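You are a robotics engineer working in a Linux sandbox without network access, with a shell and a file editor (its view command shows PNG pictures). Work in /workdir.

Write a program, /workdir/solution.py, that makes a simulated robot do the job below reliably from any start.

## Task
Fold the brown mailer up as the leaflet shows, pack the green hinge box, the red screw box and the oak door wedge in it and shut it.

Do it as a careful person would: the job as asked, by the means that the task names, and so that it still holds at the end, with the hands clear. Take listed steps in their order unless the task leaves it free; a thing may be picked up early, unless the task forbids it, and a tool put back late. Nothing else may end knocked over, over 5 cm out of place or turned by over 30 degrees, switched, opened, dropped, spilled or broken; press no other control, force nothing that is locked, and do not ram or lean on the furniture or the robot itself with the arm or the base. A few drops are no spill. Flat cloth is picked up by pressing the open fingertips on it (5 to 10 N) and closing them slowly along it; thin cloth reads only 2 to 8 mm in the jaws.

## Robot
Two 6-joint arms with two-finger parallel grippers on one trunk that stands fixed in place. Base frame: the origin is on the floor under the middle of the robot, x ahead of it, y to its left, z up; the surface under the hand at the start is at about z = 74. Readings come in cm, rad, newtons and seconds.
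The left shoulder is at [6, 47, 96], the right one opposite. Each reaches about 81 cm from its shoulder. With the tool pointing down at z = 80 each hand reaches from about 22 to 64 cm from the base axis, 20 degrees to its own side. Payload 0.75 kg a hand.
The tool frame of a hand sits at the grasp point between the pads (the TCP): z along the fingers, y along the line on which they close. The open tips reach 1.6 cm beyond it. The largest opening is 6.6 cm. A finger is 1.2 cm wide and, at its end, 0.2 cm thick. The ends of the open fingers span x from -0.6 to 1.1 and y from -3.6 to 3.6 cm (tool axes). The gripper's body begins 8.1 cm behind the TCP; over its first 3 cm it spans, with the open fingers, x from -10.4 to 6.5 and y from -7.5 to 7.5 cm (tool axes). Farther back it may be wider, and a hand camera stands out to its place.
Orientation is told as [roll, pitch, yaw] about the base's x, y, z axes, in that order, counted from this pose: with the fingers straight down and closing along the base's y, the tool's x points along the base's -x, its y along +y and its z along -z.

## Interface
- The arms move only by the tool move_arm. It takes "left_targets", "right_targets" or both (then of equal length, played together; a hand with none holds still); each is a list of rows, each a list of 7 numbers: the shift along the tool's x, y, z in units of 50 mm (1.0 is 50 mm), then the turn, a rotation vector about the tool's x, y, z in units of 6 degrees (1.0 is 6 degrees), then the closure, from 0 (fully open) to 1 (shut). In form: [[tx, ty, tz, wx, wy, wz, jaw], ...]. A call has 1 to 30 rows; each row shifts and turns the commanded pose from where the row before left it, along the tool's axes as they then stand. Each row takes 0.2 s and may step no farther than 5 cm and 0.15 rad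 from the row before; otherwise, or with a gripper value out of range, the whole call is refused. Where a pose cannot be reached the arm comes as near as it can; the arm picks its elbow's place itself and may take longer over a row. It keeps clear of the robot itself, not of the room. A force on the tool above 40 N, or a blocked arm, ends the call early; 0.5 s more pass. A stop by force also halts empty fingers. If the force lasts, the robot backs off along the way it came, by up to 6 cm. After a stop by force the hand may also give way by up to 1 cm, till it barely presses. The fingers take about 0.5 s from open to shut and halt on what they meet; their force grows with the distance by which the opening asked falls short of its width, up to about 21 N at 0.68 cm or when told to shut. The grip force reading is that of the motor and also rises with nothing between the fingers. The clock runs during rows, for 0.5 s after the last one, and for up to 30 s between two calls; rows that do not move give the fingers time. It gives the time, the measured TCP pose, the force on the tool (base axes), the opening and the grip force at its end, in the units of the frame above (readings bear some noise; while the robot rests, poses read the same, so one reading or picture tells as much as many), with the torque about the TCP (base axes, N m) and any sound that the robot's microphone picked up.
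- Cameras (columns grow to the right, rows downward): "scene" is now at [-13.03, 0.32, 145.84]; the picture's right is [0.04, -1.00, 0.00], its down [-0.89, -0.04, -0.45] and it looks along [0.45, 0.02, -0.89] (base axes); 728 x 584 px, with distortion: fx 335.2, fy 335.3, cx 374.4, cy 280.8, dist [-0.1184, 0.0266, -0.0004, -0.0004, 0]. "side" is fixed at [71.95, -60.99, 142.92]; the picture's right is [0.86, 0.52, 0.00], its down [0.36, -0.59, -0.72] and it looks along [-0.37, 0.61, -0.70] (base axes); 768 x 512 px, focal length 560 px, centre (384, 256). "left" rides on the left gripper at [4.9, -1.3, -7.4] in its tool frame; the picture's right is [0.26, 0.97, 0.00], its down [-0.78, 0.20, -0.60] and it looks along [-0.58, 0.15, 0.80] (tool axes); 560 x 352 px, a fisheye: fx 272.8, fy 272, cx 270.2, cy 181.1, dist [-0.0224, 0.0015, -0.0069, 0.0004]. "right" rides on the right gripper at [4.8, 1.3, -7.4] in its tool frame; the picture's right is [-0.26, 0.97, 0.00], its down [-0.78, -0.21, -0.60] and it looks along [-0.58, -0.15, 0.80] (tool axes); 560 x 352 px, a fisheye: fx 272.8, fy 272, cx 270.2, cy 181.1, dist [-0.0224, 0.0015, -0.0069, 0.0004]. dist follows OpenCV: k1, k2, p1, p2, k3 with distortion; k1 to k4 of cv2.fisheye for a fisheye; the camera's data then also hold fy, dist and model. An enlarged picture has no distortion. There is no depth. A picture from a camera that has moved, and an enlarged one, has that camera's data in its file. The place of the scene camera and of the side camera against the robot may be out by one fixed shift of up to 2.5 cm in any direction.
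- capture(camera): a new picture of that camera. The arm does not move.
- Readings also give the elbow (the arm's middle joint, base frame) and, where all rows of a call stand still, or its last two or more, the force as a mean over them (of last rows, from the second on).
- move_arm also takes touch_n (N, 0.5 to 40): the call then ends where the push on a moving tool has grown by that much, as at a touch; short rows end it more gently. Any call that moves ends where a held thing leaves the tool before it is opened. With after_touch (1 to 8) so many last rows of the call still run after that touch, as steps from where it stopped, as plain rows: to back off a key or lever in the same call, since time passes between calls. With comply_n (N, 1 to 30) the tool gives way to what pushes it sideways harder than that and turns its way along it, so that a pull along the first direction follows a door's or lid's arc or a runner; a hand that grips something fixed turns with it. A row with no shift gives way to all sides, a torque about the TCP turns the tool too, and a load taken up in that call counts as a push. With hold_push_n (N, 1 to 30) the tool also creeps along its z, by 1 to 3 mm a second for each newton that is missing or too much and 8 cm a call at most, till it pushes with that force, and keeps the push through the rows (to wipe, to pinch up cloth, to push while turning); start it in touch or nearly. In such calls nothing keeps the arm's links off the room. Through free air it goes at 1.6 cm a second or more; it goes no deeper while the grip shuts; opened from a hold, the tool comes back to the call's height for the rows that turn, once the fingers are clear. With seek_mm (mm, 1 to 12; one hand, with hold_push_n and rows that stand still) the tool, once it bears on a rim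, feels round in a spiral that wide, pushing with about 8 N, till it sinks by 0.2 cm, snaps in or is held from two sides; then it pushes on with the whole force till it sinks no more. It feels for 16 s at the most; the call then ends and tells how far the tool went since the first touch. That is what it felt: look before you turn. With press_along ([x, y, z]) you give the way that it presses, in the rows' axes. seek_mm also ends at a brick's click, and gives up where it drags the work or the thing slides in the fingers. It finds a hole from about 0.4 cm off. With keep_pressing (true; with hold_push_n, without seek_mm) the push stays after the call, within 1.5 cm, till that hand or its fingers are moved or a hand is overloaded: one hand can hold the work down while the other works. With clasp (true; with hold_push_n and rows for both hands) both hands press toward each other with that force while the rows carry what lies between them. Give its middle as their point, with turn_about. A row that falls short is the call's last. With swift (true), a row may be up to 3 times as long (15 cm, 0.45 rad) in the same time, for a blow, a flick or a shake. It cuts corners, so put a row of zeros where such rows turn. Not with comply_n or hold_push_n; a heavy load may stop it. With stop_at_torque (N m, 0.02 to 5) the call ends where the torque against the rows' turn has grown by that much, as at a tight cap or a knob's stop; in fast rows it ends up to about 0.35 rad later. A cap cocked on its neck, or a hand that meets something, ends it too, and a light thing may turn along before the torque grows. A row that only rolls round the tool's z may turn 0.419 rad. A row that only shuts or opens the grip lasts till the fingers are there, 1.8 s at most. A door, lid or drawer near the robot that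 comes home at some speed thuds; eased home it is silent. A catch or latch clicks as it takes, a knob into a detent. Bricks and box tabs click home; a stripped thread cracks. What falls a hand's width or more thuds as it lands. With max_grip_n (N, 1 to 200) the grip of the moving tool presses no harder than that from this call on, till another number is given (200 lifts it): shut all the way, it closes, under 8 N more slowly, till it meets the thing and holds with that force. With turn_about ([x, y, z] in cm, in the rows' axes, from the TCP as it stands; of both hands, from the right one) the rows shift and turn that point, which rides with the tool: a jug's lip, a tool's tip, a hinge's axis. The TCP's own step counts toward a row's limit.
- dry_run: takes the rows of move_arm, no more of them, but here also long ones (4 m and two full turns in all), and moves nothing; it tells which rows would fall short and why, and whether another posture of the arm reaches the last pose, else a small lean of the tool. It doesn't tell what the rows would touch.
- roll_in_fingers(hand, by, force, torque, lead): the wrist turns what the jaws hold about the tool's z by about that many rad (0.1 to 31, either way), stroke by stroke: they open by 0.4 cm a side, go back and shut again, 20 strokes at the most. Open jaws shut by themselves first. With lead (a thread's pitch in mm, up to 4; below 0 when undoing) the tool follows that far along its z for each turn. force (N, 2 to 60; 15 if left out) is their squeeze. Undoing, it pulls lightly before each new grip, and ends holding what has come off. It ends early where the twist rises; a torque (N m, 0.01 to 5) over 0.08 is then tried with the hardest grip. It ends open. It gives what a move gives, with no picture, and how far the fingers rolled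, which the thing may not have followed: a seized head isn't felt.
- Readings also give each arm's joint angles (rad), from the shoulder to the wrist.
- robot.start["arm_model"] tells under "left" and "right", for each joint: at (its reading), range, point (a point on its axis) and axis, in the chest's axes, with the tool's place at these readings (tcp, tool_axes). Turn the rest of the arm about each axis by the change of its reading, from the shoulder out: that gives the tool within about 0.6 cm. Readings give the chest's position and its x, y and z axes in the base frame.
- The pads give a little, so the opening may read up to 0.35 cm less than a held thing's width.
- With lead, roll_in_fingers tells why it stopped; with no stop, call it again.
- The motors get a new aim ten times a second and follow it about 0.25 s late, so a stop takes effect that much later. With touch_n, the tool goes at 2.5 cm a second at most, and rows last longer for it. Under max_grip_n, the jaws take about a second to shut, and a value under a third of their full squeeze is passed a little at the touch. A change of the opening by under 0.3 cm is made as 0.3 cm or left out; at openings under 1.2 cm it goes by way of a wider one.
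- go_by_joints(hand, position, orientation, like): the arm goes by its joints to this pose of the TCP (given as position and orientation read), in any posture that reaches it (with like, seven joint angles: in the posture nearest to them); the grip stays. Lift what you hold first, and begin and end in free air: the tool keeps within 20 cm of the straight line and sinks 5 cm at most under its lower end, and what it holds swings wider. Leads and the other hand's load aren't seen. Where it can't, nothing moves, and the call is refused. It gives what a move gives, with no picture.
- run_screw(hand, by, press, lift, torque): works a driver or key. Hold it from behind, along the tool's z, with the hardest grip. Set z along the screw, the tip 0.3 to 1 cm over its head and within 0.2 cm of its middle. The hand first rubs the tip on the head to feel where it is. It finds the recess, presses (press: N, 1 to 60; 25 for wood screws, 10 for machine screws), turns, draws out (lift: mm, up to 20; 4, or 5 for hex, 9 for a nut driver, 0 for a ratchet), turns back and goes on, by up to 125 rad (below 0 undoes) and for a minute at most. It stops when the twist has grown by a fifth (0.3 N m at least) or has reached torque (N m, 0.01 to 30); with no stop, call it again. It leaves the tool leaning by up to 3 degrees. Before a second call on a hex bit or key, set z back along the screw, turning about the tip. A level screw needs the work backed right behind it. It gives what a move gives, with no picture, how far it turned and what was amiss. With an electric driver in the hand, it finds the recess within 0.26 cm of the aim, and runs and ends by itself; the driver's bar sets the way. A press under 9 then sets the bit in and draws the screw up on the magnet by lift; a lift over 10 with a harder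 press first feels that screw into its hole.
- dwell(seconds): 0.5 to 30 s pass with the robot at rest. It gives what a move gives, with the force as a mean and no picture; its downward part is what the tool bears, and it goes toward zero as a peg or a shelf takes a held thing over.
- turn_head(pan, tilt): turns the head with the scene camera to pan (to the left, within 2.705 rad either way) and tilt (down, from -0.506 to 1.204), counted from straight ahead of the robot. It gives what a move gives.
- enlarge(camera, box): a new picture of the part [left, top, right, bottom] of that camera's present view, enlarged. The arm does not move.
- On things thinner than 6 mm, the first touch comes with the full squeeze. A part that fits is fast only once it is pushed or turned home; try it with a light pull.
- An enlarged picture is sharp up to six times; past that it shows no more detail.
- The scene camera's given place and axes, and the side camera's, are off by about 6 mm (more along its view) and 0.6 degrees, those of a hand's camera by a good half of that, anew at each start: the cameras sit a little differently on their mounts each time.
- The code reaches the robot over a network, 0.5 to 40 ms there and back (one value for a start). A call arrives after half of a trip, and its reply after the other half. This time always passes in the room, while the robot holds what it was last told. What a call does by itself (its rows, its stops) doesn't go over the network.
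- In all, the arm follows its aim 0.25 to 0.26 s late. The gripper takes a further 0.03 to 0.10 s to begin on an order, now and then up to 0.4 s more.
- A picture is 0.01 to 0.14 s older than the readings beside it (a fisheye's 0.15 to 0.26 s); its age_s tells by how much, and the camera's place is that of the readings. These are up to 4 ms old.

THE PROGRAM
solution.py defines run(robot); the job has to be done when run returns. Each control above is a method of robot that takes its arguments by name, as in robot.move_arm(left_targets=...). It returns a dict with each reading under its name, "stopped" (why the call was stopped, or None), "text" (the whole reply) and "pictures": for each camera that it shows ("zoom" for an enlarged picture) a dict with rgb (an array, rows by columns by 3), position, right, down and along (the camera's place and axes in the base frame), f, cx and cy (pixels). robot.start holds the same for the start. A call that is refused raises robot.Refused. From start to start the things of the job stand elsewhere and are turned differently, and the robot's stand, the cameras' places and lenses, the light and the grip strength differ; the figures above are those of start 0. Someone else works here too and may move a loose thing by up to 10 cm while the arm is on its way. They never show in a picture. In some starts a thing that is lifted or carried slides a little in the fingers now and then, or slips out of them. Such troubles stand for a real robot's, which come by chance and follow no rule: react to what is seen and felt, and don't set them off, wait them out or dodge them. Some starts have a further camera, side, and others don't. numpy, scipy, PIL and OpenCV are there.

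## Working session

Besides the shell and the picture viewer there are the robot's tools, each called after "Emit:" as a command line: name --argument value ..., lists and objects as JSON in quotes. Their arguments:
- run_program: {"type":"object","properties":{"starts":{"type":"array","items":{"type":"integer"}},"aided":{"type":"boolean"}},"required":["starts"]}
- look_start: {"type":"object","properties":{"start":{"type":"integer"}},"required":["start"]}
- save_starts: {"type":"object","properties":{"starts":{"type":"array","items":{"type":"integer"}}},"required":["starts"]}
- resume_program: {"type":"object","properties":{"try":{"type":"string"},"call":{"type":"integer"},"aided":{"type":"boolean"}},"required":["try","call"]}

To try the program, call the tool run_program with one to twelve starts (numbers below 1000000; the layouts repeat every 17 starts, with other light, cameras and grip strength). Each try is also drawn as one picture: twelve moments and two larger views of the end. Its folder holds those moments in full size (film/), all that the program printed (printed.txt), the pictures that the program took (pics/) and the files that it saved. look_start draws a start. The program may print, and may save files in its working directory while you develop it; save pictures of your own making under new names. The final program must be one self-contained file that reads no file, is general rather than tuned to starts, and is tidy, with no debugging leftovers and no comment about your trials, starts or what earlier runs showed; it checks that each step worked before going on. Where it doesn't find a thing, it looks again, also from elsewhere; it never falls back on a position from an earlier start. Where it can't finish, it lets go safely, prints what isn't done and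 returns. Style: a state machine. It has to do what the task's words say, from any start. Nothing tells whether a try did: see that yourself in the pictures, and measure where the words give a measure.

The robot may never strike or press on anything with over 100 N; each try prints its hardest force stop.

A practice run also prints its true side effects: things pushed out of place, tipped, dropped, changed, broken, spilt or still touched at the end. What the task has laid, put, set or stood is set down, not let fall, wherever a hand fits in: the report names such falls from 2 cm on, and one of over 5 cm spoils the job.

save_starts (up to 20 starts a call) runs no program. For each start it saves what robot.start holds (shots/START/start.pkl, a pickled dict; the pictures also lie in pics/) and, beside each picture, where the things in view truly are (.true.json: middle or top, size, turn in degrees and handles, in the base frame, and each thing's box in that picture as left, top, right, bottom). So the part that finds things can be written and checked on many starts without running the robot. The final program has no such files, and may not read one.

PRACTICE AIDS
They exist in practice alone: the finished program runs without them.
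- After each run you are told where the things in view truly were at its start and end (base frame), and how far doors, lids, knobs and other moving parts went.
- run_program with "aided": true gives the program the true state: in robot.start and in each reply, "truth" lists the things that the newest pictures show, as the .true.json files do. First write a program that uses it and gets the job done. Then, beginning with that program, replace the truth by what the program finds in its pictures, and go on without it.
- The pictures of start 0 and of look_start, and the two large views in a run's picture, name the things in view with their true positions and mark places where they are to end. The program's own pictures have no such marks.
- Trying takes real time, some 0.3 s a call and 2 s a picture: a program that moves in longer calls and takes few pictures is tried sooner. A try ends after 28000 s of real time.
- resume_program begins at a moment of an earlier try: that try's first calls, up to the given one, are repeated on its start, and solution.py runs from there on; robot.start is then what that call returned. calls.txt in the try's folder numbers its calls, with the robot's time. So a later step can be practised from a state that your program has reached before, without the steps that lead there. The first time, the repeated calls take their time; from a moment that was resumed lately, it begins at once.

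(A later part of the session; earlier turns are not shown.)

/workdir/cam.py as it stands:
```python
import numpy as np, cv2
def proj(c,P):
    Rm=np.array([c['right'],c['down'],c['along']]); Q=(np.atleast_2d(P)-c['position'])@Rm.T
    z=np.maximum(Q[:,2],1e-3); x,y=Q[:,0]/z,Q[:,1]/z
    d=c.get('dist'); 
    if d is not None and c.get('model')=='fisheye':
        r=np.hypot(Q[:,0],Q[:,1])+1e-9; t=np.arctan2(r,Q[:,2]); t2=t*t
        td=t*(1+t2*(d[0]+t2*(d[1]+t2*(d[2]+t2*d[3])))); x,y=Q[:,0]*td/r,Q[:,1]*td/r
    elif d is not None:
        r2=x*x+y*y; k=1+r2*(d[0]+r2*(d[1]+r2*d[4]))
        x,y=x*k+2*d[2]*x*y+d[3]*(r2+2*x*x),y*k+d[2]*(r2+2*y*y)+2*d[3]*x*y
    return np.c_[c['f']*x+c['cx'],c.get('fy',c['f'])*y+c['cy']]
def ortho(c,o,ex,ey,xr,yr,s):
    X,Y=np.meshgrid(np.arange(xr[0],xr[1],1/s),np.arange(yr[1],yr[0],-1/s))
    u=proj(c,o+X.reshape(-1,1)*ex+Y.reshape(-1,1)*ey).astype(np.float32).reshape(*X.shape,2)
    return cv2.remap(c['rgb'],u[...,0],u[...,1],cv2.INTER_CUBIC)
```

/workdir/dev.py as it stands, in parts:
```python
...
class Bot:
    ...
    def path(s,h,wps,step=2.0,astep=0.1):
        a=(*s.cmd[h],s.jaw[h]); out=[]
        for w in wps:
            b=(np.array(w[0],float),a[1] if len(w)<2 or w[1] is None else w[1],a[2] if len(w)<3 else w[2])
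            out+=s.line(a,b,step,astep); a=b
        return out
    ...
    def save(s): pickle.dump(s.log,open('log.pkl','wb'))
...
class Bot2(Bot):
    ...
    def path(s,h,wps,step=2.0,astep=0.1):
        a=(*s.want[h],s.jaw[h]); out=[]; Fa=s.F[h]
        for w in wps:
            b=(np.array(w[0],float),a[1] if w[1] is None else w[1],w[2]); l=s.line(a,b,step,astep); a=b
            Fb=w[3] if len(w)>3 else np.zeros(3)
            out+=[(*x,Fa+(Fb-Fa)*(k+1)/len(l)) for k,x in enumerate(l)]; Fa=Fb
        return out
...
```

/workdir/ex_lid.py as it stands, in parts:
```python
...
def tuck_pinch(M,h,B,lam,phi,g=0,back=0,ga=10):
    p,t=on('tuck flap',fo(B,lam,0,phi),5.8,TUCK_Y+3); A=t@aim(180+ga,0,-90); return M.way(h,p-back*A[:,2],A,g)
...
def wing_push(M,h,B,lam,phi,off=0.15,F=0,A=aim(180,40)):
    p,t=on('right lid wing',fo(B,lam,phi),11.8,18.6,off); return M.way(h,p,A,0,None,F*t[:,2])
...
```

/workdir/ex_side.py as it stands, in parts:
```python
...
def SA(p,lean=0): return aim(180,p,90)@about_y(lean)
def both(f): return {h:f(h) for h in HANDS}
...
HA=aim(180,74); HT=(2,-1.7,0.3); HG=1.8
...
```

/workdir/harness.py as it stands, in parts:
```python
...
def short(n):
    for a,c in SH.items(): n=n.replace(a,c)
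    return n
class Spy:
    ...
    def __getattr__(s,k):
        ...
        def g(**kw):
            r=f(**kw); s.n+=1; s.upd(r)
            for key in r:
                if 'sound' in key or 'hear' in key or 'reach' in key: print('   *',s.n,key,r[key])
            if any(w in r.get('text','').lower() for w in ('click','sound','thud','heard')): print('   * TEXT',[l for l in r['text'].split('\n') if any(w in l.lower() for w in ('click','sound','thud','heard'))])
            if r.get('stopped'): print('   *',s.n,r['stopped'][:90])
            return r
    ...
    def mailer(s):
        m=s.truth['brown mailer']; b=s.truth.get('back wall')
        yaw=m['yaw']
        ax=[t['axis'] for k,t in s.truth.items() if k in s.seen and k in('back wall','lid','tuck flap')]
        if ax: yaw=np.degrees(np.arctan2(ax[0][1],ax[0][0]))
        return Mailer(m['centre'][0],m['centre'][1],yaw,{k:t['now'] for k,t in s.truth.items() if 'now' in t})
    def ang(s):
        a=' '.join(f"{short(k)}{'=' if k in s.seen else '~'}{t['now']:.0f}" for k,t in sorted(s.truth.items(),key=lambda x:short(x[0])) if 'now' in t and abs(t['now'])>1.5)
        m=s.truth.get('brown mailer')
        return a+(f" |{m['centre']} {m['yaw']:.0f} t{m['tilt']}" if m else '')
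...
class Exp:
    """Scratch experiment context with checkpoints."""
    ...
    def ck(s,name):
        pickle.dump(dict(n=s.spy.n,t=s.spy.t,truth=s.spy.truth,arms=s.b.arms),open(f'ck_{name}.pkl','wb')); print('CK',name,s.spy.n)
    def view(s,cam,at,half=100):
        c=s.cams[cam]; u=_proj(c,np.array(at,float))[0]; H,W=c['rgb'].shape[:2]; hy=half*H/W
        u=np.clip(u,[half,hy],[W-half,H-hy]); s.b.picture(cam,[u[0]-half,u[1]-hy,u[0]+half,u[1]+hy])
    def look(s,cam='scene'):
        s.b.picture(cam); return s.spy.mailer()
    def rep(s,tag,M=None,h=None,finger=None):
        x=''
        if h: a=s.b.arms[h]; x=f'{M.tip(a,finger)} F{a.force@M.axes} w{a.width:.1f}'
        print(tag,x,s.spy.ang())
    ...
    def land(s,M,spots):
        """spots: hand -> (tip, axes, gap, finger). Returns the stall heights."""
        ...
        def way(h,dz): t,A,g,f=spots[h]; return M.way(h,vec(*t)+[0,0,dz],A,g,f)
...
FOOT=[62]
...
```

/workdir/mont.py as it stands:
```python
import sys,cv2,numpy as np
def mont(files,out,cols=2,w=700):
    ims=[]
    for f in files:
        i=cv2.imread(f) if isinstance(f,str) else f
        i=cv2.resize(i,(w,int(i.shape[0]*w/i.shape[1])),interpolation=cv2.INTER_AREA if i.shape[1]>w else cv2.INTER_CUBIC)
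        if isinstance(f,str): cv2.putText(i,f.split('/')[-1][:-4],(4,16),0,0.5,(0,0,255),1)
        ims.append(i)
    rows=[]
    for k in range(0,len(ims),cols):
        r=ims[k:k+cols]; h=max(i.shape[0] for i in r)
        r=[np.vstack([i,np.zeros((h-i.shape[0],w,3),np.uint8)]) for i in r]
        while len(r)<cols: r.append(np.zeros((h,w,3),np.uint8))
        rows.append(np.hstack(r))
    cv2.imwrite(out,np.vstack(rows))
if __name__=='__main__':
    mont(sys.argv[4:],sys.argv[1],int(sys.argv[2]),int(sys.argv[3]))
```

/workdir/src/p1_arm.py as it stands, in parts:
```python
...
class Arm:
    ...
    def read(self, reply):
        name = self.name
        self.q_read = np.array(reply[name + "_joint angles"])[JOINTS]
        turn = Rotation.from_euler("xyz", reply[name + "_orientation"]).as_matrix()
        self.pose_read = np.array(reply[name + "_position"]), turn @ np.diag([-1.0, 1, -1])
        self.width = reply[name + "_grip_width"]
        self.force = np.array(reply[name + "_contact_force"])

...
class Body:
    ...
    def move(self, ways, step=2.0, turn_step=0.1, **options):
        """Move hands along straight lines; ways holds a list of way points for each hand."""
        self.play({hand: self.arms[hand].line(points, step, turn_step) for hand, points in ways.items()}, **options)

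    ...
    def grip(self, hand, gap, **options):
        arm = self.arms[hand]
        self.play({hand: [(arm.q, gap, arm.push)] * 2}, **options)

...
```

Emit:
resume_program --try "047_start6" --call 283 --aided true

```text
start 6: the program ran to its end; ended at 526 s after 73 calls; force stops 0; side effects: none; picture: runs/048_start6/film.png
truly, at the start (base frame, cm): brown mailer middle [32.4, -5.9, 74.1], turned -98.0 degrees; green hinge box middle [24.9, 40.8, 74.9], turned -17.0 degrees; brown mailer inside top [32.8, -5.9, 74.3], turned -98.0 degrees; red screw box middle [28.6, -34.8, 74.9], turned -167.0 degrees; oak door wedge middle [42.0, -30.8, 74.9], turned 155.0 degrees; brown mailer right back ear middle [39.4, -18.7, 74.1], turned to 0.0 degrees (shut 90.0, open 0.0); brown mailer right lid wing middle [48.3, -18.9, 74.1], turned to 0.0 degrees (shut 90.0, open 0.0); brown mailer right wall top middle [30.2, -22.0, 74.1], turned to 0.0 degrees (shut 90.0, open 0.0); brown mailer left outer wall middle [34.1, 6.7, 74.1], turned to -0.0 degrees (shut 90.0, open 0.0); brown mailer right inner wall middle [29.7, -25.4, 74.1], turned to 0.0 degrees (shut 90.0, open 0.0); brown mailer left wall top middle [34.6, 10.2, 74.1], turned to 0.0 degrees (shut 90.0, open 0.0); brown mailer right outer wall middle [30.7, -18.5, 74.1], turned to -0.0 degrees (shut 90.0, open 0.0); brown mailer left inner wall middle [35.0, 13.6, 74.1], turned to 0.0 degrees (shut 90.0, open 0.0); brown mailer left back ear middle [42.6, 4.6, 74.1], turned to 0.0 degrees (shut 90.0, open 0.0); brown mailer left front ear middle [25.4, 6.9, 74.1], turned to -0.0 degrees (shut 90.0, open 0.0); brown mailer back wall middle [41.1, -7.1, 74.1], turned to -0.0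 degrees (shut 90.0, open 0.0)
truly, at the end (base frame, cm): brown mailer middle [32.6, 1.7, 74.1], turned -113.0 degrees; green hinge box middle [24.9, 40.8, 74.9], turned -17.0 degrees; brown mailer inside top [33.0, 1.5, 74.3], turned -113.0 degrees; red screw box middle [28.6, -34.8, 74.9], turned -167.0 degrees; oak door wedge middle [42.0, -30.8, 74.9], turned 155.0 degrees; brown mailer right lid wing middle [32.8, -10.1, 85.9], turned to 3.5 degrees (shut 90.0, open 0.0); brown mailer left lid wing middle [40.8, 9.8, 85.9], turned to 16.0 degrees (shut 90.0, open 0.0); brown mailer right back ear middle [31.8, -8.0, 77.1], turned to 89.5 degrees (shut 90.0, open 0.0); brown mailer right wall top middle [29.0, -6.8, 80.5], turned to 79.0 degrees (shut 90.0, open 0.0); brown mailer left wall top middle [36.3, 10.2, 80.5], turned to 74.7 degrees (shut 90.0, open 0.0); brown mailer right outer wall middle [28.9, -7.1, 77.3], turned to 89.7 degrees (shut 90.0, open 0.0); brown mailer right inner wall middle [29.1, -6.5, 77.5], turned to 100.3 degrees (shut 90.0, open 0.0); brown mailer left outer wall middle [36.4, 10.5, 77.3], turned to 89.8 degrees (shut 90.0, open 0.0); brown mailer left inner wall middle [36.2, 9.9, 77.5], turned to 104.5 degrees (shut 90.0, open 0.0); brown mailer left front ear middle [33.3, 11.5, 77.2], turned to 89.5 degrees (shut 90.0, open 0.0); brown mailer right front ear middle [26.0, -5.5, 77.2], turned to 89.5 degrees (shut 90.0, open 0.0)
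truly, parts that move: brown mailer right back ear turns from 90 (shut) to 0 (open) degrees: 0 at the start, 0 to 90 on the way, 89.5 at the end; brown mailer right lid wing turns from 90 (shut) to 0 (open) degrees: 0 at the start, -1.5 to 16.3 on the way, 3.5 at the end; brown mailer right wall top turns from 90 (shut) to 0 (open) degrees: 0 at the start, 0 to 80.3 on the way, 79 at the end; brown mailer left outer wall turns from 90 (shut) to 0 (open) degrees: -0 at the start, -0 to 90.4 on the way, 89.8 at the end; brown mailer right inner wall turns from 90 (shut) to 0 (open) degrees: 0 at the start, 0 to 101.7 on the way, 100.3 at the end; brown mailer left wall top turns from 90 (shut) to 0 (open) degrees: 0 at the start, 0 to 74.7 on the way, 74.7 at the end; brown mailer right outer wall turns from 90 (shut) to 0 (open) degrees: -0 at the start, -0 to 90.4 on the way, 89.7 at the end; brown mailer left inner wall turns from 90 (shut) to 0 (open) degrees: 0 at the start, 0 to 110.1 on the way, 104.5 at the end
 [ 5.45  5.76 16.48] F[-0.39 -3.8   1.6 ] w0.0 B~88 F~88 lBE~90 lFE~90 lI=105 lO~90 lT=74 lW=15 lid=4 rBE=90 rFE=90 rI=100 rO=90 rT=79 |[42.9, 1.3, 74.1] -106 t0
dwelt  B~88 F~88 lBE~90 lFE~90 lI=105 lO~90 lT=74 lW=15 lid=4 rBE=90 rFE=90 rI=100 rO=90 rT=79 |[42.9, 1.3, 74.1] -106 t0
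tuck  B=88 F=88 lBE~90 lFE~90 lI~105 lO~90 lT=74 lW=15 lid=4 rBE=90 rFE=90 rI=100 rO=90 rT=79 |[42.9, 1.4, 74.1] -106 t0
CK tuck 312
30 [10.92  3.2  12.07] F[ 1.22  8.37 -2.7 ] w0.0 B~88 F~88 lBE=90 lFE~90 lI=105 lO=90 lT=74 lW=20 lid~4 rBE=90 rFE=90 rI=100 rO=90 rT=79 |[42.2, 1.5, 74.1] -102 t0
75 [ 8.22  2.07 12.45] F[ 0.63  3.93 -2.1 ] w0.0 B~88 F~88 lBE=90 lFE~90 lI=105 lO~90 lT=74 lW=19 lid=5 rBE=90 rFE=90 rI=100 rO=90 rT=79 |[40.9, 1.5, 74.1] -97 t0
120 [ 5.98  3.21 13.24] F[-0.88 -7.75  1.  ] w0.0 B~88 F~88 lBE=90 lFE~90 lI~105 lO~90 lT=74 lW=19 lid=5 rBE=90 rFE=90 rI=100 rO=90 rT=79 |[40.9, 1.5, 74.1] -97 t0
wing  B=89 F=88 lBE=90 lFE~90 lI~105 lO~90 lT=74 lW=19 lid~5 rBE=90 rFE=90 rI=100 rO=90 rT=79 |[40.9, 1.5, 74.1] -97 t0
30 [11.51  3.84 12.55] F[-0.05  4.26 -1.6 ] w0.0 B~89 F~88 lBE=90 lFE=90 lI=104 lO=90 lT=75 lW=5 lid~3 rBE=90 rFE~90 rI=100 rO=90 rT=79 rW=16 |[41.6, 1.4, 74.2] -102 t0
75 [ 9.15  3.07 13.25] F[ 5.24 -2.01  2.8 ] w0.0 B~89 F~88 lBE=90 lFE=90 lI=104 lO=90 lT=75 lW=3 lid=10 rBE=90 rFE~90 rI=100 rO~90 rT=79 rW=11 |[40.9, 1.2, 74.5] -106 t2
120 [ 6.87  4.03 13.3 ] F[ 4.55 -2.74  0.8 ] w0.0 B~89 F~88 lBE=90 lFE=90 lI=104 lO=90 lT=75 lW=7 lid=7 rBE=90 rFE~90 rI~100 rO~90 rT=79 rW=7 |[40.8, 1.2, 74.5] -107 t2
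wing  B~89 F=88 lBE=90 lFE=90 lI=104 lO=90 lT=75 lW=11 lid=5 rBE=90 rFE~90 rI~100 rO~90 rT=79 rW=4 |[40.4, 1.1, 74.4] -109 t2
ready  B~89 F~88 lBE=90 lFE~90 lI=104 lO=90 lT=75 lW=12 lid=5 rBE=90 rFE~90 rI=100 rO=90 rT=79 rW=4 |[40.3, 0.9, 74.1] -110 t0
CK flaps 343
(97.19999999999999, 100, 4) [ 7.52  2.72 13.24] F[ 4.81 -1.23  1.7 ] w0.0 B~89 F~88 lBE=90 lFE~90 lI=104 lO=90 lT=75 lW=17 lid=6 rBE=90 rFE~90 rI=100 rO~90 rT=79 rW=4 |[36.3, 0.9, 74.1] -112 t0
(110, 100, 4) [ 7.67  1.4  11.9 ] F[-0.13  1.23  1.1 ] w0.0 B~89 F~88 lBE=90 lFE~90 lI=104 lO=90 lT=75 lW=16 lid=6 rBE=90 rFE~90 rI=100 rO~90 rT=79 rW=4 |[34.9, 1.2, 74.1] -112 t0
(145, 96, 4) [ 7.42 -0.42  8.85] F[ 4.33  0.09 11.2 ] w0.0 B~89 F~88 lBE=90 lFE~90 lI=104 lO=90 lT=75 lW=17 lid=6 rBE=90 rFE~90 rI=100 rO=90 rT=79 rW=5 |[32.6, 2.3, 74.2] -111 t0
wings in  B~89 F~88 lBE=90 lFE=90 lI=104 lO=90 lT=75 lW=16 lid~6 rBE=90 rFE~90 rI=100 rO=90 rT=79 rW=4 |[32.6, 1.7, 74.1] -113 t0
CK wingsin 356
```

```bash
cd /workdir; head -14 runs/048_start6/printed.txt | cut -c1-220; python3 mont.py v/a.png 3 600 $(ls runs/048*/pics/*side.png|head -5) $(ls runs/048*/pics/*zoom.png|head -1)
```

```text
press 0 [ 9.1  -0.31  6.67] F[ 2.4  -1.29  3.4 ] w5.0 B~82 F~87 lBE=90 lFE=90 lI=106 lO=90 lT=74 lW=15 lid~5 rBE=90 rFE=90 rI=100 rO=90 rT=80 |[40.0, 1.5, 74.1] -91 t0
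press 6 [ 9.24 -0.32  6.59] F[ 0.6 -0.1 10.7] w5.0 B~82 F~87 lBE=90 lFE=90 lI=105 lO=90 lT=74 lW=15 lid~5 rBE=90 rFE=90 rI=100 rO=90 rT=80 |[40.0, 1.5, 74.1] -91 t0
press 12 [10.21 -1.08  4.62] F[ 0.4 -0.3 -0.1] w5.0 B~82 F~87 lBE=90 lFE=90 lI=105 lO=90 lT=74 lW=15 lid~5 rBE=90 rFE=90 rI=100 rO=90 rT=79 |[40.0, 1.5, 74.1] -91 t0
press 16 [10.7  -1.68  3.5 ] F[0.4 0.5 1.9] w5.0 B~82 F~87 lBE=90 lFE=90 lI=105 lO=90 lT=74 lW=15 lid~5 rBE=90 rFE=90 rI=100 rO=90 rT=79 |[40.0, 1.5, 74.1] -91 t0
held  B~82 F~87 lBE~90 lFE=90 lI=105 lO=90 lT=74 lW=15 lid~5 rBE=90 rFE=90 rI=100 rO=90 rT=79 |[40.1, 1.3, 74.1] -90 t0
CK held 296
pinched [ 5.79  9.42 20.02] F[-1.29 -5.6   2.3 ] w0.0 B=88 F=88 lBE~90 lFE~90 lI~105 lO~90 lT~74 lW=15 lid=4 rBE=90 rFE=90 rI=100 rO=90 rT=79 |[42.9, 1.2, 74.2] -106 t0
60 [ 5.64  6.52 19.05] F[ 0.69  5.   -2.1 ] w0.0 B~88 F=88 lBE~90 lFE~90 lI~105 lO~90 lT=74 lW=15 lid=4 rBE=90 rFE=90 rI=100 rO=90 rT=79 |[42.9, 1.3, 74.1] -106 t0
90 [ 5.73  5.77 17.68] F[0.8 1.2 0.8] w0.0 B~88 F=88 lBE~90 lFE~90 lI~105 lO~90 lT=74 lW=15 lid=4 rBE=90 rFE=90 rI=100 rO=90 rT=79 |[42.9, 1.3, 74.1] -106 t0
115 [ 5.45  5.76 16.48] F[-0.39 -3.8   1.6 ] w0.0 B~88 F~88 lBE~90 lFE~90 lI=105 lO~90 lT=74 lW=15 lid=4 rBE=90 rFE=90 rI=100 rO=90 rT=79 |[42.9, 1.3, 74.1] -106 t0
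dwelt  B~88 F~88 lBE~90 lFE~90 lI=105 lO~90 lT=74 lW=15 lid=4 rBE=90 rFE=90 rI=100 rO=90 rT=79 |[42.9, 1.3, 74.1] -106 t0
tuck  B=88 F=88 lBE~90 lFE~90 lI~105 lO~90 lT=74 lW=15 lid=4 rBE=90 rFE=90 rI=100 rO=90 rT=79 |[42.9, 1.4, 74.1] -106 t0
CK tuck 312
30 [10.92  3.2  12.07] F[ 1.22  8.37 -2.7 ] w0.0 B~88 F~88 lBE=90 lFE~90 lI=105 lO=90 lT=74 lW=20 lid~4 rBE=90 rFE=90 rI=100 rO=90 rT=79 |[42.2, 1.5, 74.1] -102 t0
```

View /workdir/v/a.png

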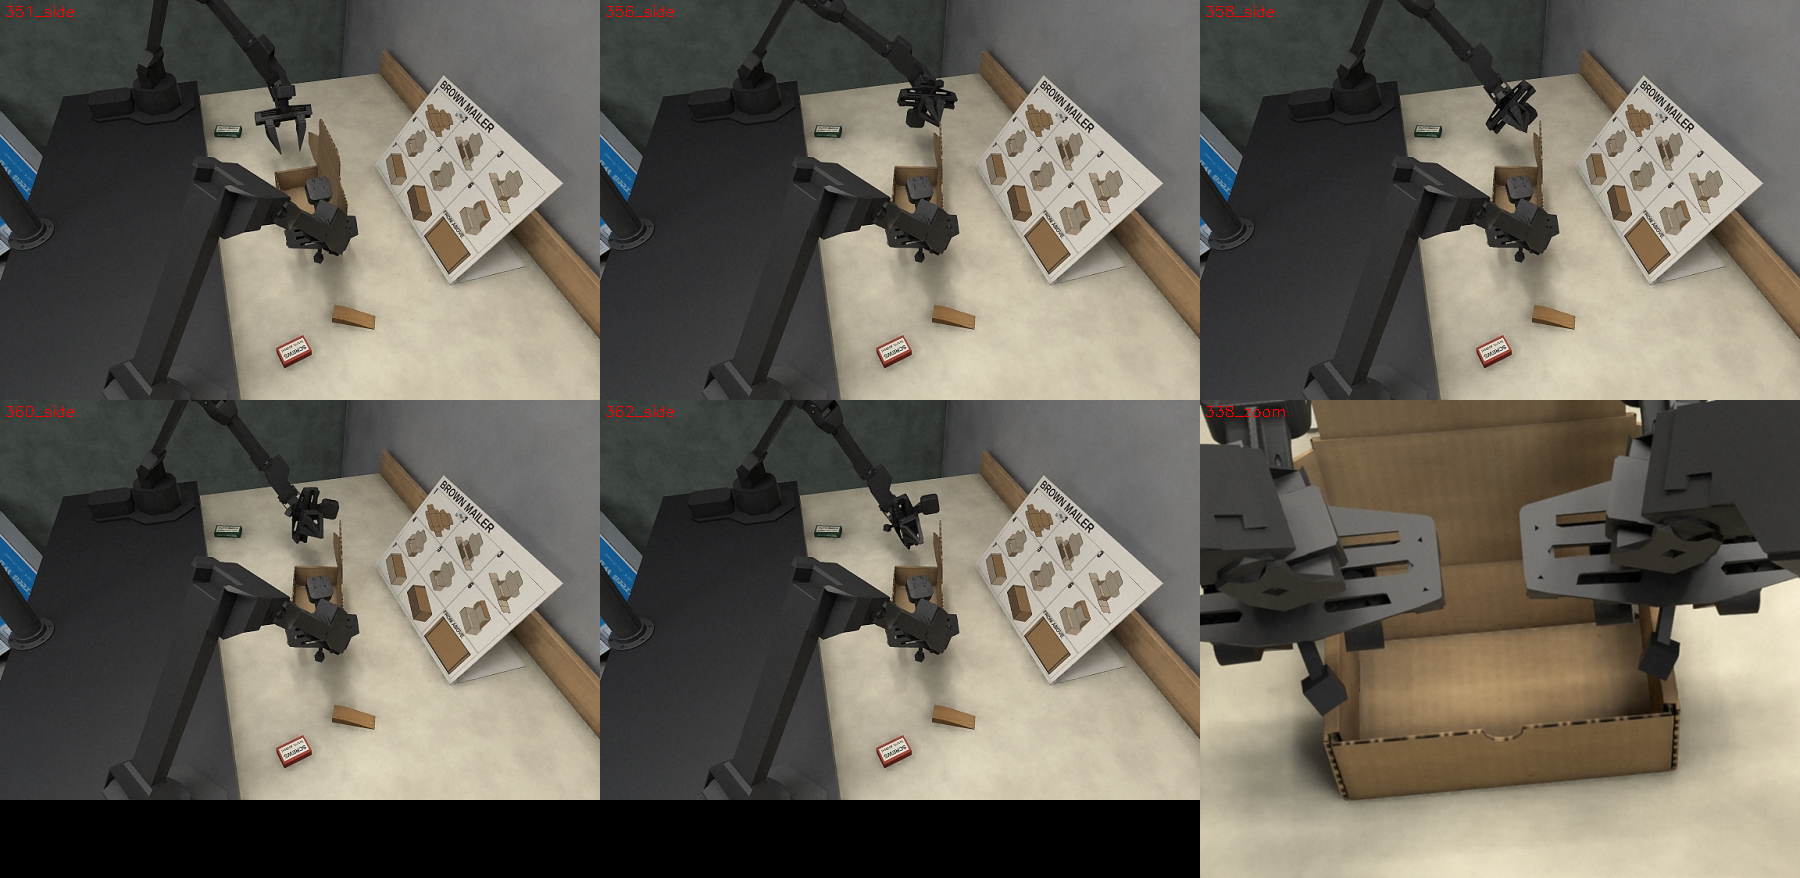

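```bash
cd /workdir
cat > solution.py <<'E'
import sys; sys.path.insert(0,'/workdir')
from ex_side import *
from ex_lid import *
def run(robot):
    e=Exp(robot,(47,'off')); b=e.b; L,R=LEFT,RIGHT; M=e.spy.mailer(); FOOT[0]=66
    b.move(both(lambda h:[M.way(h,(18,-1,12),SA(80,-25),3)]))
    for h in HANDS:
        A=aim(180,88); w=lambda z,F=0: M.way(h,(8.75,-2.2,z),A,2,None,(0,0,-F))
        e.go({h:w(9)}); M=e.look()
        for F in (0,8,16,20):
            b.move({h:[w(6.65,F)]},step=0.7); e.look(); e.rep('press %d'%F,M,h)
        b.move({h:[w(6.65),w(9),M.way(h,(19,-3,10),A,2)]})
    e.look('side'); M=e.look(); e.rep('pressed'); e.ck('pressed')
    B=M.folds['back wall']; lam0=B+M.folds['lid']; lam=66
    def hold(o):
        M=e.spy.mailer(); e.go({o:M.way(o,(2,-2,9),HA,HG)}); z=e.land(M,{o:((2,-2,0.3),HA,HG,None)})[o]; b.move({o:[M.way(o,(2,-2,z),HA,HG,push=(0,0,-14))]})
        return lambda: b.move({o:[M.way(o,(2,-2,z),HA,HG),M.way(o,(2,-2,9),HA,HG)]})
    let=hold(R); M=e.look()
    e.go({L:tuck_pinch(M,L,B,lam0,0,6,6)})
    b.move({L:[tuck_pinch(M,L,B,lam0,0,6)]}); b.grip(L,0); e.look('side'); e.rep('pinched',M,L)
    b.move({L:[tuck_pinch(M,L,B,l,0,0) for l in np.linspace(lam0,lam,4)]}); e.look('side'); e.rep('back',M,L)
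    for ps in ((10,20,30,40,50,60),(70,80,90),(100,110,115)):
        b.move({L:[tuck_pinch(M,L,B,lam,p) for p in ps]},step=1); e.look('side'); e.rep(ps[-1],M,L)
    b.robot.dwell(seconds=4); e.view('side',M.origin+[0,0,10],130); e.rep('dwelt')
    b.move({L:[tuck_pinch(M,L,B,lam+8,p) for p in (100,85,70,55)]},step=1.5,turn_step=0.14)
    b.move({L:[tuck_pinch(M,L,B,lam+8,55,4)]*2+[tuck_pinch(M,L,B,lam+8,55,4,8)]}); M=e.look('side'); e.rep('tuck'); e.ck('tuck')
    for h in (L,R):
        if h==R: let(); e.go({R:M.way(R,(22,0,14),aim(180,40),0)}); let=hold(L); e.look('side'); M=e.look()
        B=M.folds['back wall']; lam=B+M.folds['lid']
        A=aim(185,35)
        w=wing_push(M,h,B,lam,0,2.5,A=A); e.go({h:w._replace(p=w.p-5*w.R[:,2])}); b.move({h:[w]})
        for ps in ((0,15,30),(45,60,75),(90,105,120)):
            b.move({h:[wing_push(M,h,B,lam+np.interp(p,[0,30,90],[0,10,0]),p,F=min(p/20,3),A=A) for p in ps]},step=0.8); e.look('side'); e.rep(ps[-1],M,h)
        b.robot.dwell(seconds=3)
        b.move({h:[wing_push(M,h,B,lam,p,A=A) for p in (100,80,60)]+[wing_push(M,h,B,lam,60,4,A=A)]},step=1.5); M=e.look('side'); e.rep('wing')
    let(); M=e.look(); lam=M.folds['back wall']+M.folds['lid']
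    e.go(both(lambda h:wing_push(M,h,B,lam,55,2.5))); M=e.look(); e.view('scene',M.origin+[0,0,10],100); e.rep('ready'); e.ck('flaps')
    for T in (((lam,60,0),(lam,80,2),(lam+3,100,4)),((90,100,4),(100,100,4),(110,100,4)),((120,100,4),(130,98,4),(138,98,4),(145,96,4))):
        b.move(both(lambda h:[wing_push(M,h,B,l,p,F=F) for l,p,F in T]),step=0.8); e.look('side'); e.look(); e.rep(T[-1],M,R)
    b.robot.dwell(seconds=3)
    b.move(both(lambda h:[wing_push(M,h,B,145,90,4)]),step=0.8); M=e.look(); e.view('scene',M.origin+[0,0,10],100); e.rep('wings in'); e.ck('wingsin')
E
python3 - <<'E'
s=open('/workdir/harness.py').read()
s=s.replace("for k,t in sorted(s.truth.items(),key=lambda x:short(x[0])) if 'now' in t and abs(t['now'])>1.5)","for k,t in sorted(s.truth.items(),key=lambda x:short(x[0])) if 'now' in t and abs(t['now'])>1.5 and not (abs(t['now']-90)<1.5 and short(k)[0] in 'lr' and short(k)[1:]!='W' and 'lid'!=k))")
s=s.replace("            if any(w in r.get('text','')","            if 0 and any(w in r.get('text','')")
open('/workdir/harness.py','w').write(s)
E
```

```text
(no output)
```

Emit:
resume_program --try "047_start6" --call 283 --aided true

```text
start 6: the program ran to its end; ended at 552 s after 97 calls; force stops 0; side effects: none; picture: runs/049_start6/film.png
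truly, at the start (base frame, cm): brown mailer middle [32.4, -5.9, 74.1], turned -98.0 degrees; green hinge box middle [24.9, 40.8, 74.9], turned -17.0 degrees; brown mailer inside top [32.8, -5.9, 74.3], turned -98.0 degrees; red screw box middle [28.6, -34.8, 74.9], turned -167.0 degrees; oak door wedge middle [42.0, -30.8, 74.9], turned 155.0 degrees; brown mailer right back ear middle [39.4, -18.7, 74.1], turned to 0.0 degrees (shut 90.0, open 0.0); brown mailer right lid wing middle [48.3, -18.9, 74.1], turned to 0.0 degrees (shut 90.0, open 0.0); brown mailer right wall top middle [30.2, -22.0, 74.1], turned to 0.0 degrees (shut 90.0, open 0.0); brown mailer left outer wall middle [34.1, 6.7, 74.1], turned to -0.0 degrees (shut 90.0, open 0.0); brown mailer right inner wall middle [29.7, -25.4, 74.1], turned to 0.0 degrees (shut 90.0, open 0.0); brown mailer left wall top middle [34.6, 10.2, 74.1], turned to 0.0 degrees (shut 90.0, open 0.0); brown mailer right outer wall middle [30.7, -18.5, 74.1], turned to -0.0 degrees (shut 90.0, open 0.0); brown mailer left inner wall middle [35.0, 13.6, 74.1], turned to 0.0 degrees (shut 90.0, open 0.0); brown mailer left back ear middle [42.6, 4.6, 74.1], turned to 0.0 degrees (shut 90.0, open 0.0); brown mailer left front ear middle [25.4, 6.9, 74.1], turned to -0.0 degrees (shut 90.0, open 0.0); brown mailer back wall middle [41.1, -7.1, 74.1], turned to -0.0 degrees (shut 90.0, open 0.0)
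truly, at the end (base frame, cm): brown mailer middle [37.3, 1.6, 74.1], turned -128.0 degrees; green hinge box middle [24.9, 40.8, 74.9], turned -17.0 degrees; brown mailer inside top [37.6, 1.4, 74.3], turned -128.0 degrees; red screw box middle [28.6, -34.8, 74.9], turned -167.0 degrees; oak door wedge middle [42.0, -30.8, 74.9], turned 155.0 degrees; brown mailer left wall top middle [43.1, 8.9, 80.5], turned to 86.5 degrees (shut 90.0, open 0.0); brown mailer left front ear middle [40.6, 10.8, 77.2], turned to 89.5 degrees (shut 90.0, open 0.0); brown mailer left outer wall middle [43.3, 9.1, 77.3], turned to 89.6 degrees (shut 90.0, open 0.0); brown mailer left inner wall middle [42.8, 8.6, 77.4], turned to 92.8 degrees (shut 90.0, open 0.0); brown mailer left lid wing middle [47.5, 7.1, 85.9], turned to 17.0 degrees (shut 90.0, open 0.0); brown mailer right lid wing middle [33.8, -8.5, 85.9], turned to 47.6 degrees (shut 90.0, open 0.0); brown mailer right back ear middle [34.0, -7.6, 77.2], turned to 89.5 degrees (shut 90.0, open 0.0); brown mailer front wall middle [32.9, 5.1, 77.3], turned to 89.3 degrees (shut 90.0, open 0.0); brown mailer right wall top middle [31.5, -5.7, 80.4], turned to 90.6 degrees (shut 90.0, open 0.0); brown mailer right outer wall middle [31.3, -5.9, 77.3], turned to 89.6 degrees (shut 90.0, open 0.0); brown mailer lid middle [41.4, -1.7, 85.9], turned to 3.9 degrees (shut 90.0, open 0.0)
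truly, parts that move: brown mailer right back ear turns from 90 (shut) to 0 (open) degrees: 0 at the start, 0 to 89.5 on the way, 89.5 at the end; brown mailer right lid wing turns from 90 (shut) to 0 (open) degrees: 0 at the start, 0 to 86.5 on the way, 47.6 at the end; brown mailer right wall top turns from 90 (shut) to 0 (open) degrees: 0 at the start, 0 to 92.2 on the way, 90.6 at the end; brown mailer left outer wall turns from 90 (shut) to 0 (open) degrees: -0 at the start, -0 to 89.8 on the way, 89.6 at the end; brown mailer right inner wall turns from 90 (shut) to 0 (open) degrees: 0 at the start, 0 to 99.8 on the way, 88.7 at the end; brown mailer left wall top turns from 90 (shut) to 0 (open) degrees: 0 at the start, 0 to 88.5 on the way, 86.5 at the end; brown mailer right outer wall turns from 90 (shut) to 0 (open) degrees: -0 at the start, -0 to 89.6 on the way, 89.6 at the end; brown mailer left inner wall turns from 90 (shut) to 0 (open) degrees: 0 at the start, 0 to 105.7 on the way, 92.8 at the end
=87 rT=92 |[40.2, 1.4, 74.1] -90 t0
CK pressed 308
  land right (2, -2, 0.3) err 0.11 d 0.5 F [-6.1 -6.  12. ]
pinched [ 5.6   5.65 20.33] F[-3.1 -5.8  1.3] w0.2 B=89 F=89 lI=92 lT~88 lW=14 rI=87 rT=92 |[40.4, 1.5, 74.1] -90 t0
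back [ 5.61 11.18 19.21] F[-2.  -8.1  2.3] w0.2 B=86 F=89 TK=-2 lI=92 lT~88 lW=14 lid=-18 rI=87 rT=92 |[40.4, 1.5, 74.1] -90 t0
60 [ 5.58  8.18 19.02] F[ 0.8  3.4 -0.5] w0.2 B=85 F=89 TK=54 lI=92 lT~88 lW=14 lid=-16 rI=87 rT=92 |[40.4, 1.5, 74.1] -90 t0
90 [ 5.61  7.17 17.89] F[-1.8 -1.8  2.9] w0.2 B=85 F=89 TK=85 lI=92 lT~88 lW=14 lid=-15 rI=87 rT=92 |[40.4, 1.5, 74.1] -90 t0
115 [ 5.63  6.85 16.6 ] F[-2.6 -3.6  5.3] w0.2 B=85 F=89 TK=110 lI=92 lT~88 lW=4 lid=-15 rI=87 rT=92 |[40.4, 1.5, 74.1] -90 t0
dwelt  B=85 F=89 TK=111 lI=92 lT~88 lW=4 lid=-15 rI=87 rT=92 |[40.5, 1.5, 74.1] -90 t0
tuck  B=89 F=89 TK~53 lI=92 lT~88 lW=11 lid~-11 rI=87 rT=92 |[40.5, 1.5, 74.1] -90 t0
CK tuck 332
30 [11.25  4.2  12.96] F[ 1.31  6.9  -3.  ] w0.0 B=90 F=90 TK~53 lI=92 lT=88 lW=27 lid~-11 rI=87 rT=92 |[40.5, 1.5, 74.1] -90 t0
75 [ 9.77  4.51 13.91] F[-4.5   0.61 -0.9 ] w0.0 B=90 F=90 TK~53 lI=92 lT=88 lW=40 rI=87 rT=92 |[40.5, 1.5, 74.1] -90 t0
120 [ 8.02  5.81 13.74] F[-8.21 -3.29  1.6 ] w0.0 B=90 F=90 TK=52 lI~92 lT=88 lW=31 rI=87 rT=92 |[40.5, 1.5, 74.1] -90 t0
wing  B=90 F=89 TK~52 lI=92 lT=87 lW=18 rI=87 rT=92 |[40.2, 1.6, 74.1] -88 t0
  land left (2, -2, 0.3) err 1.82 d 0.1 F [-3.8  4.8 16.7]
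30 [11.5   5.04 13.04] F[ 0.03  9.67 -1.8 ] w0.0 B=87 F=86 TK~80 lI=93 lT=86 lW~18 lid~-11 rI~88 rW=35 |[43.8, -2.9, 74.2] -83 t0
75 [ 9.36  4.35 13.46] F[ 2.17  1.23 -3.  ] w0.0 B=87 F=86 TK=152 lI=93 lT=86 lW~18 lid~-11 rI~88 rW=66 |[43.8, -2.9, 74.3] -83 t1
120 [ 7.53  5.48 13.75] F[ 5.54 -6.36  0.5 ] w0.0 B=87 F=86 TK=154 lI=93 lT=87 lW~18 lid=-11 rI~88 rW=86 |[43.8, -2.8, 74.6] -83 t3
wing  B=87 F=86 TK~155 lI=93 lT=87 lW=18 lid~-11 rI~88 rW=48 |[43.8, -2.7, 74.8] -82 t4
ready  B~89 F~89 TK~155 lI=93 lT=86 lW=18 lid~-3 rW=48 |[42.3, -1.8, 74.1] -93 t0
CK flaps 367
(88.39999999999999, 100, 4) [ 7.23  2.88 13.7 ] F[ 3.16 -3.05  0.3 ] w0.0 B~89 F~89 TK=87 lI=93 lT=86 lW=16 rW=48 |[40.9, 0.4, 74.1] -102 t0
(110, 100, 4) [ 7.3   0.45 11.91] F[-3.    3.96 -3.4 ] w0.0 B~89 F~89 TK=87 lI=93 lT=86 lW=16 rW=48 |[40.4, 1.2, 74.1] -104 t0
(145, 96, 4) [ 7.45 -1.51  8.  ] F[0.19 0.21 2.5 ] w0.0 B~89 F=89 TK~87 lI=93 lT=86 lW=17 lid=4 rW=48 |[37.3, 1.6, 74.1] -128 t0
wings in  B~89 F=89 TK~87 lI=93 lT=86 lW=17 lid~4 rW=48 |[37.3, 1.6, 74.1] -128 t0
CK wingsin 380
```

```bash
cd /workdir; head -14 runs/049_start6/printed.txt | cut -c1-200; ls runs/049*/pics/*side.png | wc -l; python3 - <<'E'
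import glob
from PIL import Image, ImageDraw
fs=sorted(glob.glob('/workdir/runs/049*/pics/*side.png'))[-19:-3]
W=Image.new('RGB',(4*480,4*360))
for i,f in enumerate(fs):
    im=Image.open(f).crop((250,110,530,320)).resize((480,360),Image.LANCZOS); ImageDraw.Draw(im).text((4,4),f[-12:],fill='red'); W.paste(im,(i%4*480,i//4*360))
W.save('/workdir/v/a.png')
E
```

```text
press 0 [ 8.68 -2.19  6.7 ] F[ 0.6 -0.4  3.4] w2.0 B=87 F=87 lI=106 lT=73 lW=16 lid=3 rI~100 rT=80 |[40.0, 1.5, 74.2] -90 t0
   * 289 heard click, click
press 8 [ 8.7  -2.21  6.59] F[ 0.9  1.4 12.8] w2.0 B=88 F=89 lI=98 lT=81 lW=15 rI~100 rT=80 |[40.0, 1.5, 74.2] -90 t0
press 16 [ 8.74 -2.2   6.44] F[ 3.3   2.71 23.2 ] w2.0 B=88 F=89 lI=93 lT=87 lW=15 rI~100 rT=80 |[40.0, 1.5, 74.2] -90 t0
press 20 [ 8.74 -2.15  6.54] F[ 2.1  1.7 26.7] w2.0 B=88 F=89 lI=92 lT=88 lW=14 rI~100 rT=80 |[40.0, 1.5, 74.3] -90 t1
press 0 [ 8.56 -1.73  6.8 ] F[ 1.5 -0.9  1.5] w2.0 B=89 F=89 lI~92 lT=88 lW=14 lid=2 rI=100 rT=80 |[40.2, 1.7, 74.2] -90 t0
press 8 [ 8.63 -1.8   6.57] F[-4.2  2.2 14.6] w2.0 B=89 F=89 lI~92 lT=88 lW=14 rI=99 rT=80 |[40.2, 1.7, 74.1] -90 t0
press 16 [ 8.7  -1.78  6.46] F[-2.4  1.5 21.1] w2.0 B=89 F=89 lI~92 lT=88 lW=14 |[40.2, 1.7, 74.3] -89 t1
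press 20 [ 8.9  -1.78  6.52] F[-3.9  4.5 27.9] w2.0 B=89 F=89 lI~92 lT=88 lW=14 rI=88 rT=92 |[40.2, 1.6, 74.6] -89 t3
pressed  B~89 F~89 lI=92 lT=88 lW=14 rI=87 rT=92 |[40.2, 1.4, 74.1] -90 t0
CK pressed 308
  land right (2, -2, 0.3) err 0.11 d 0.5 F [-6.1 -6.  12. ]
pinched [ 5.6   5.65 20.33] F[-3.1 -5.8  1.3] w0.2 B=89 F=89 lI=92 lT~88 lW=14 rI=87 rT=92 |[40.4, 1.5, 74.1] -90 t0
back [ 5.61 11.18 19.21] F[-2.  -8.1  2.3] w0.2 B=86 F=89 TK=-2 lI=92 lT~88 lW=14 lid=-18 rI=87 rT=92 |[40.4, 1.5, 74.1] -90 t0
19
```

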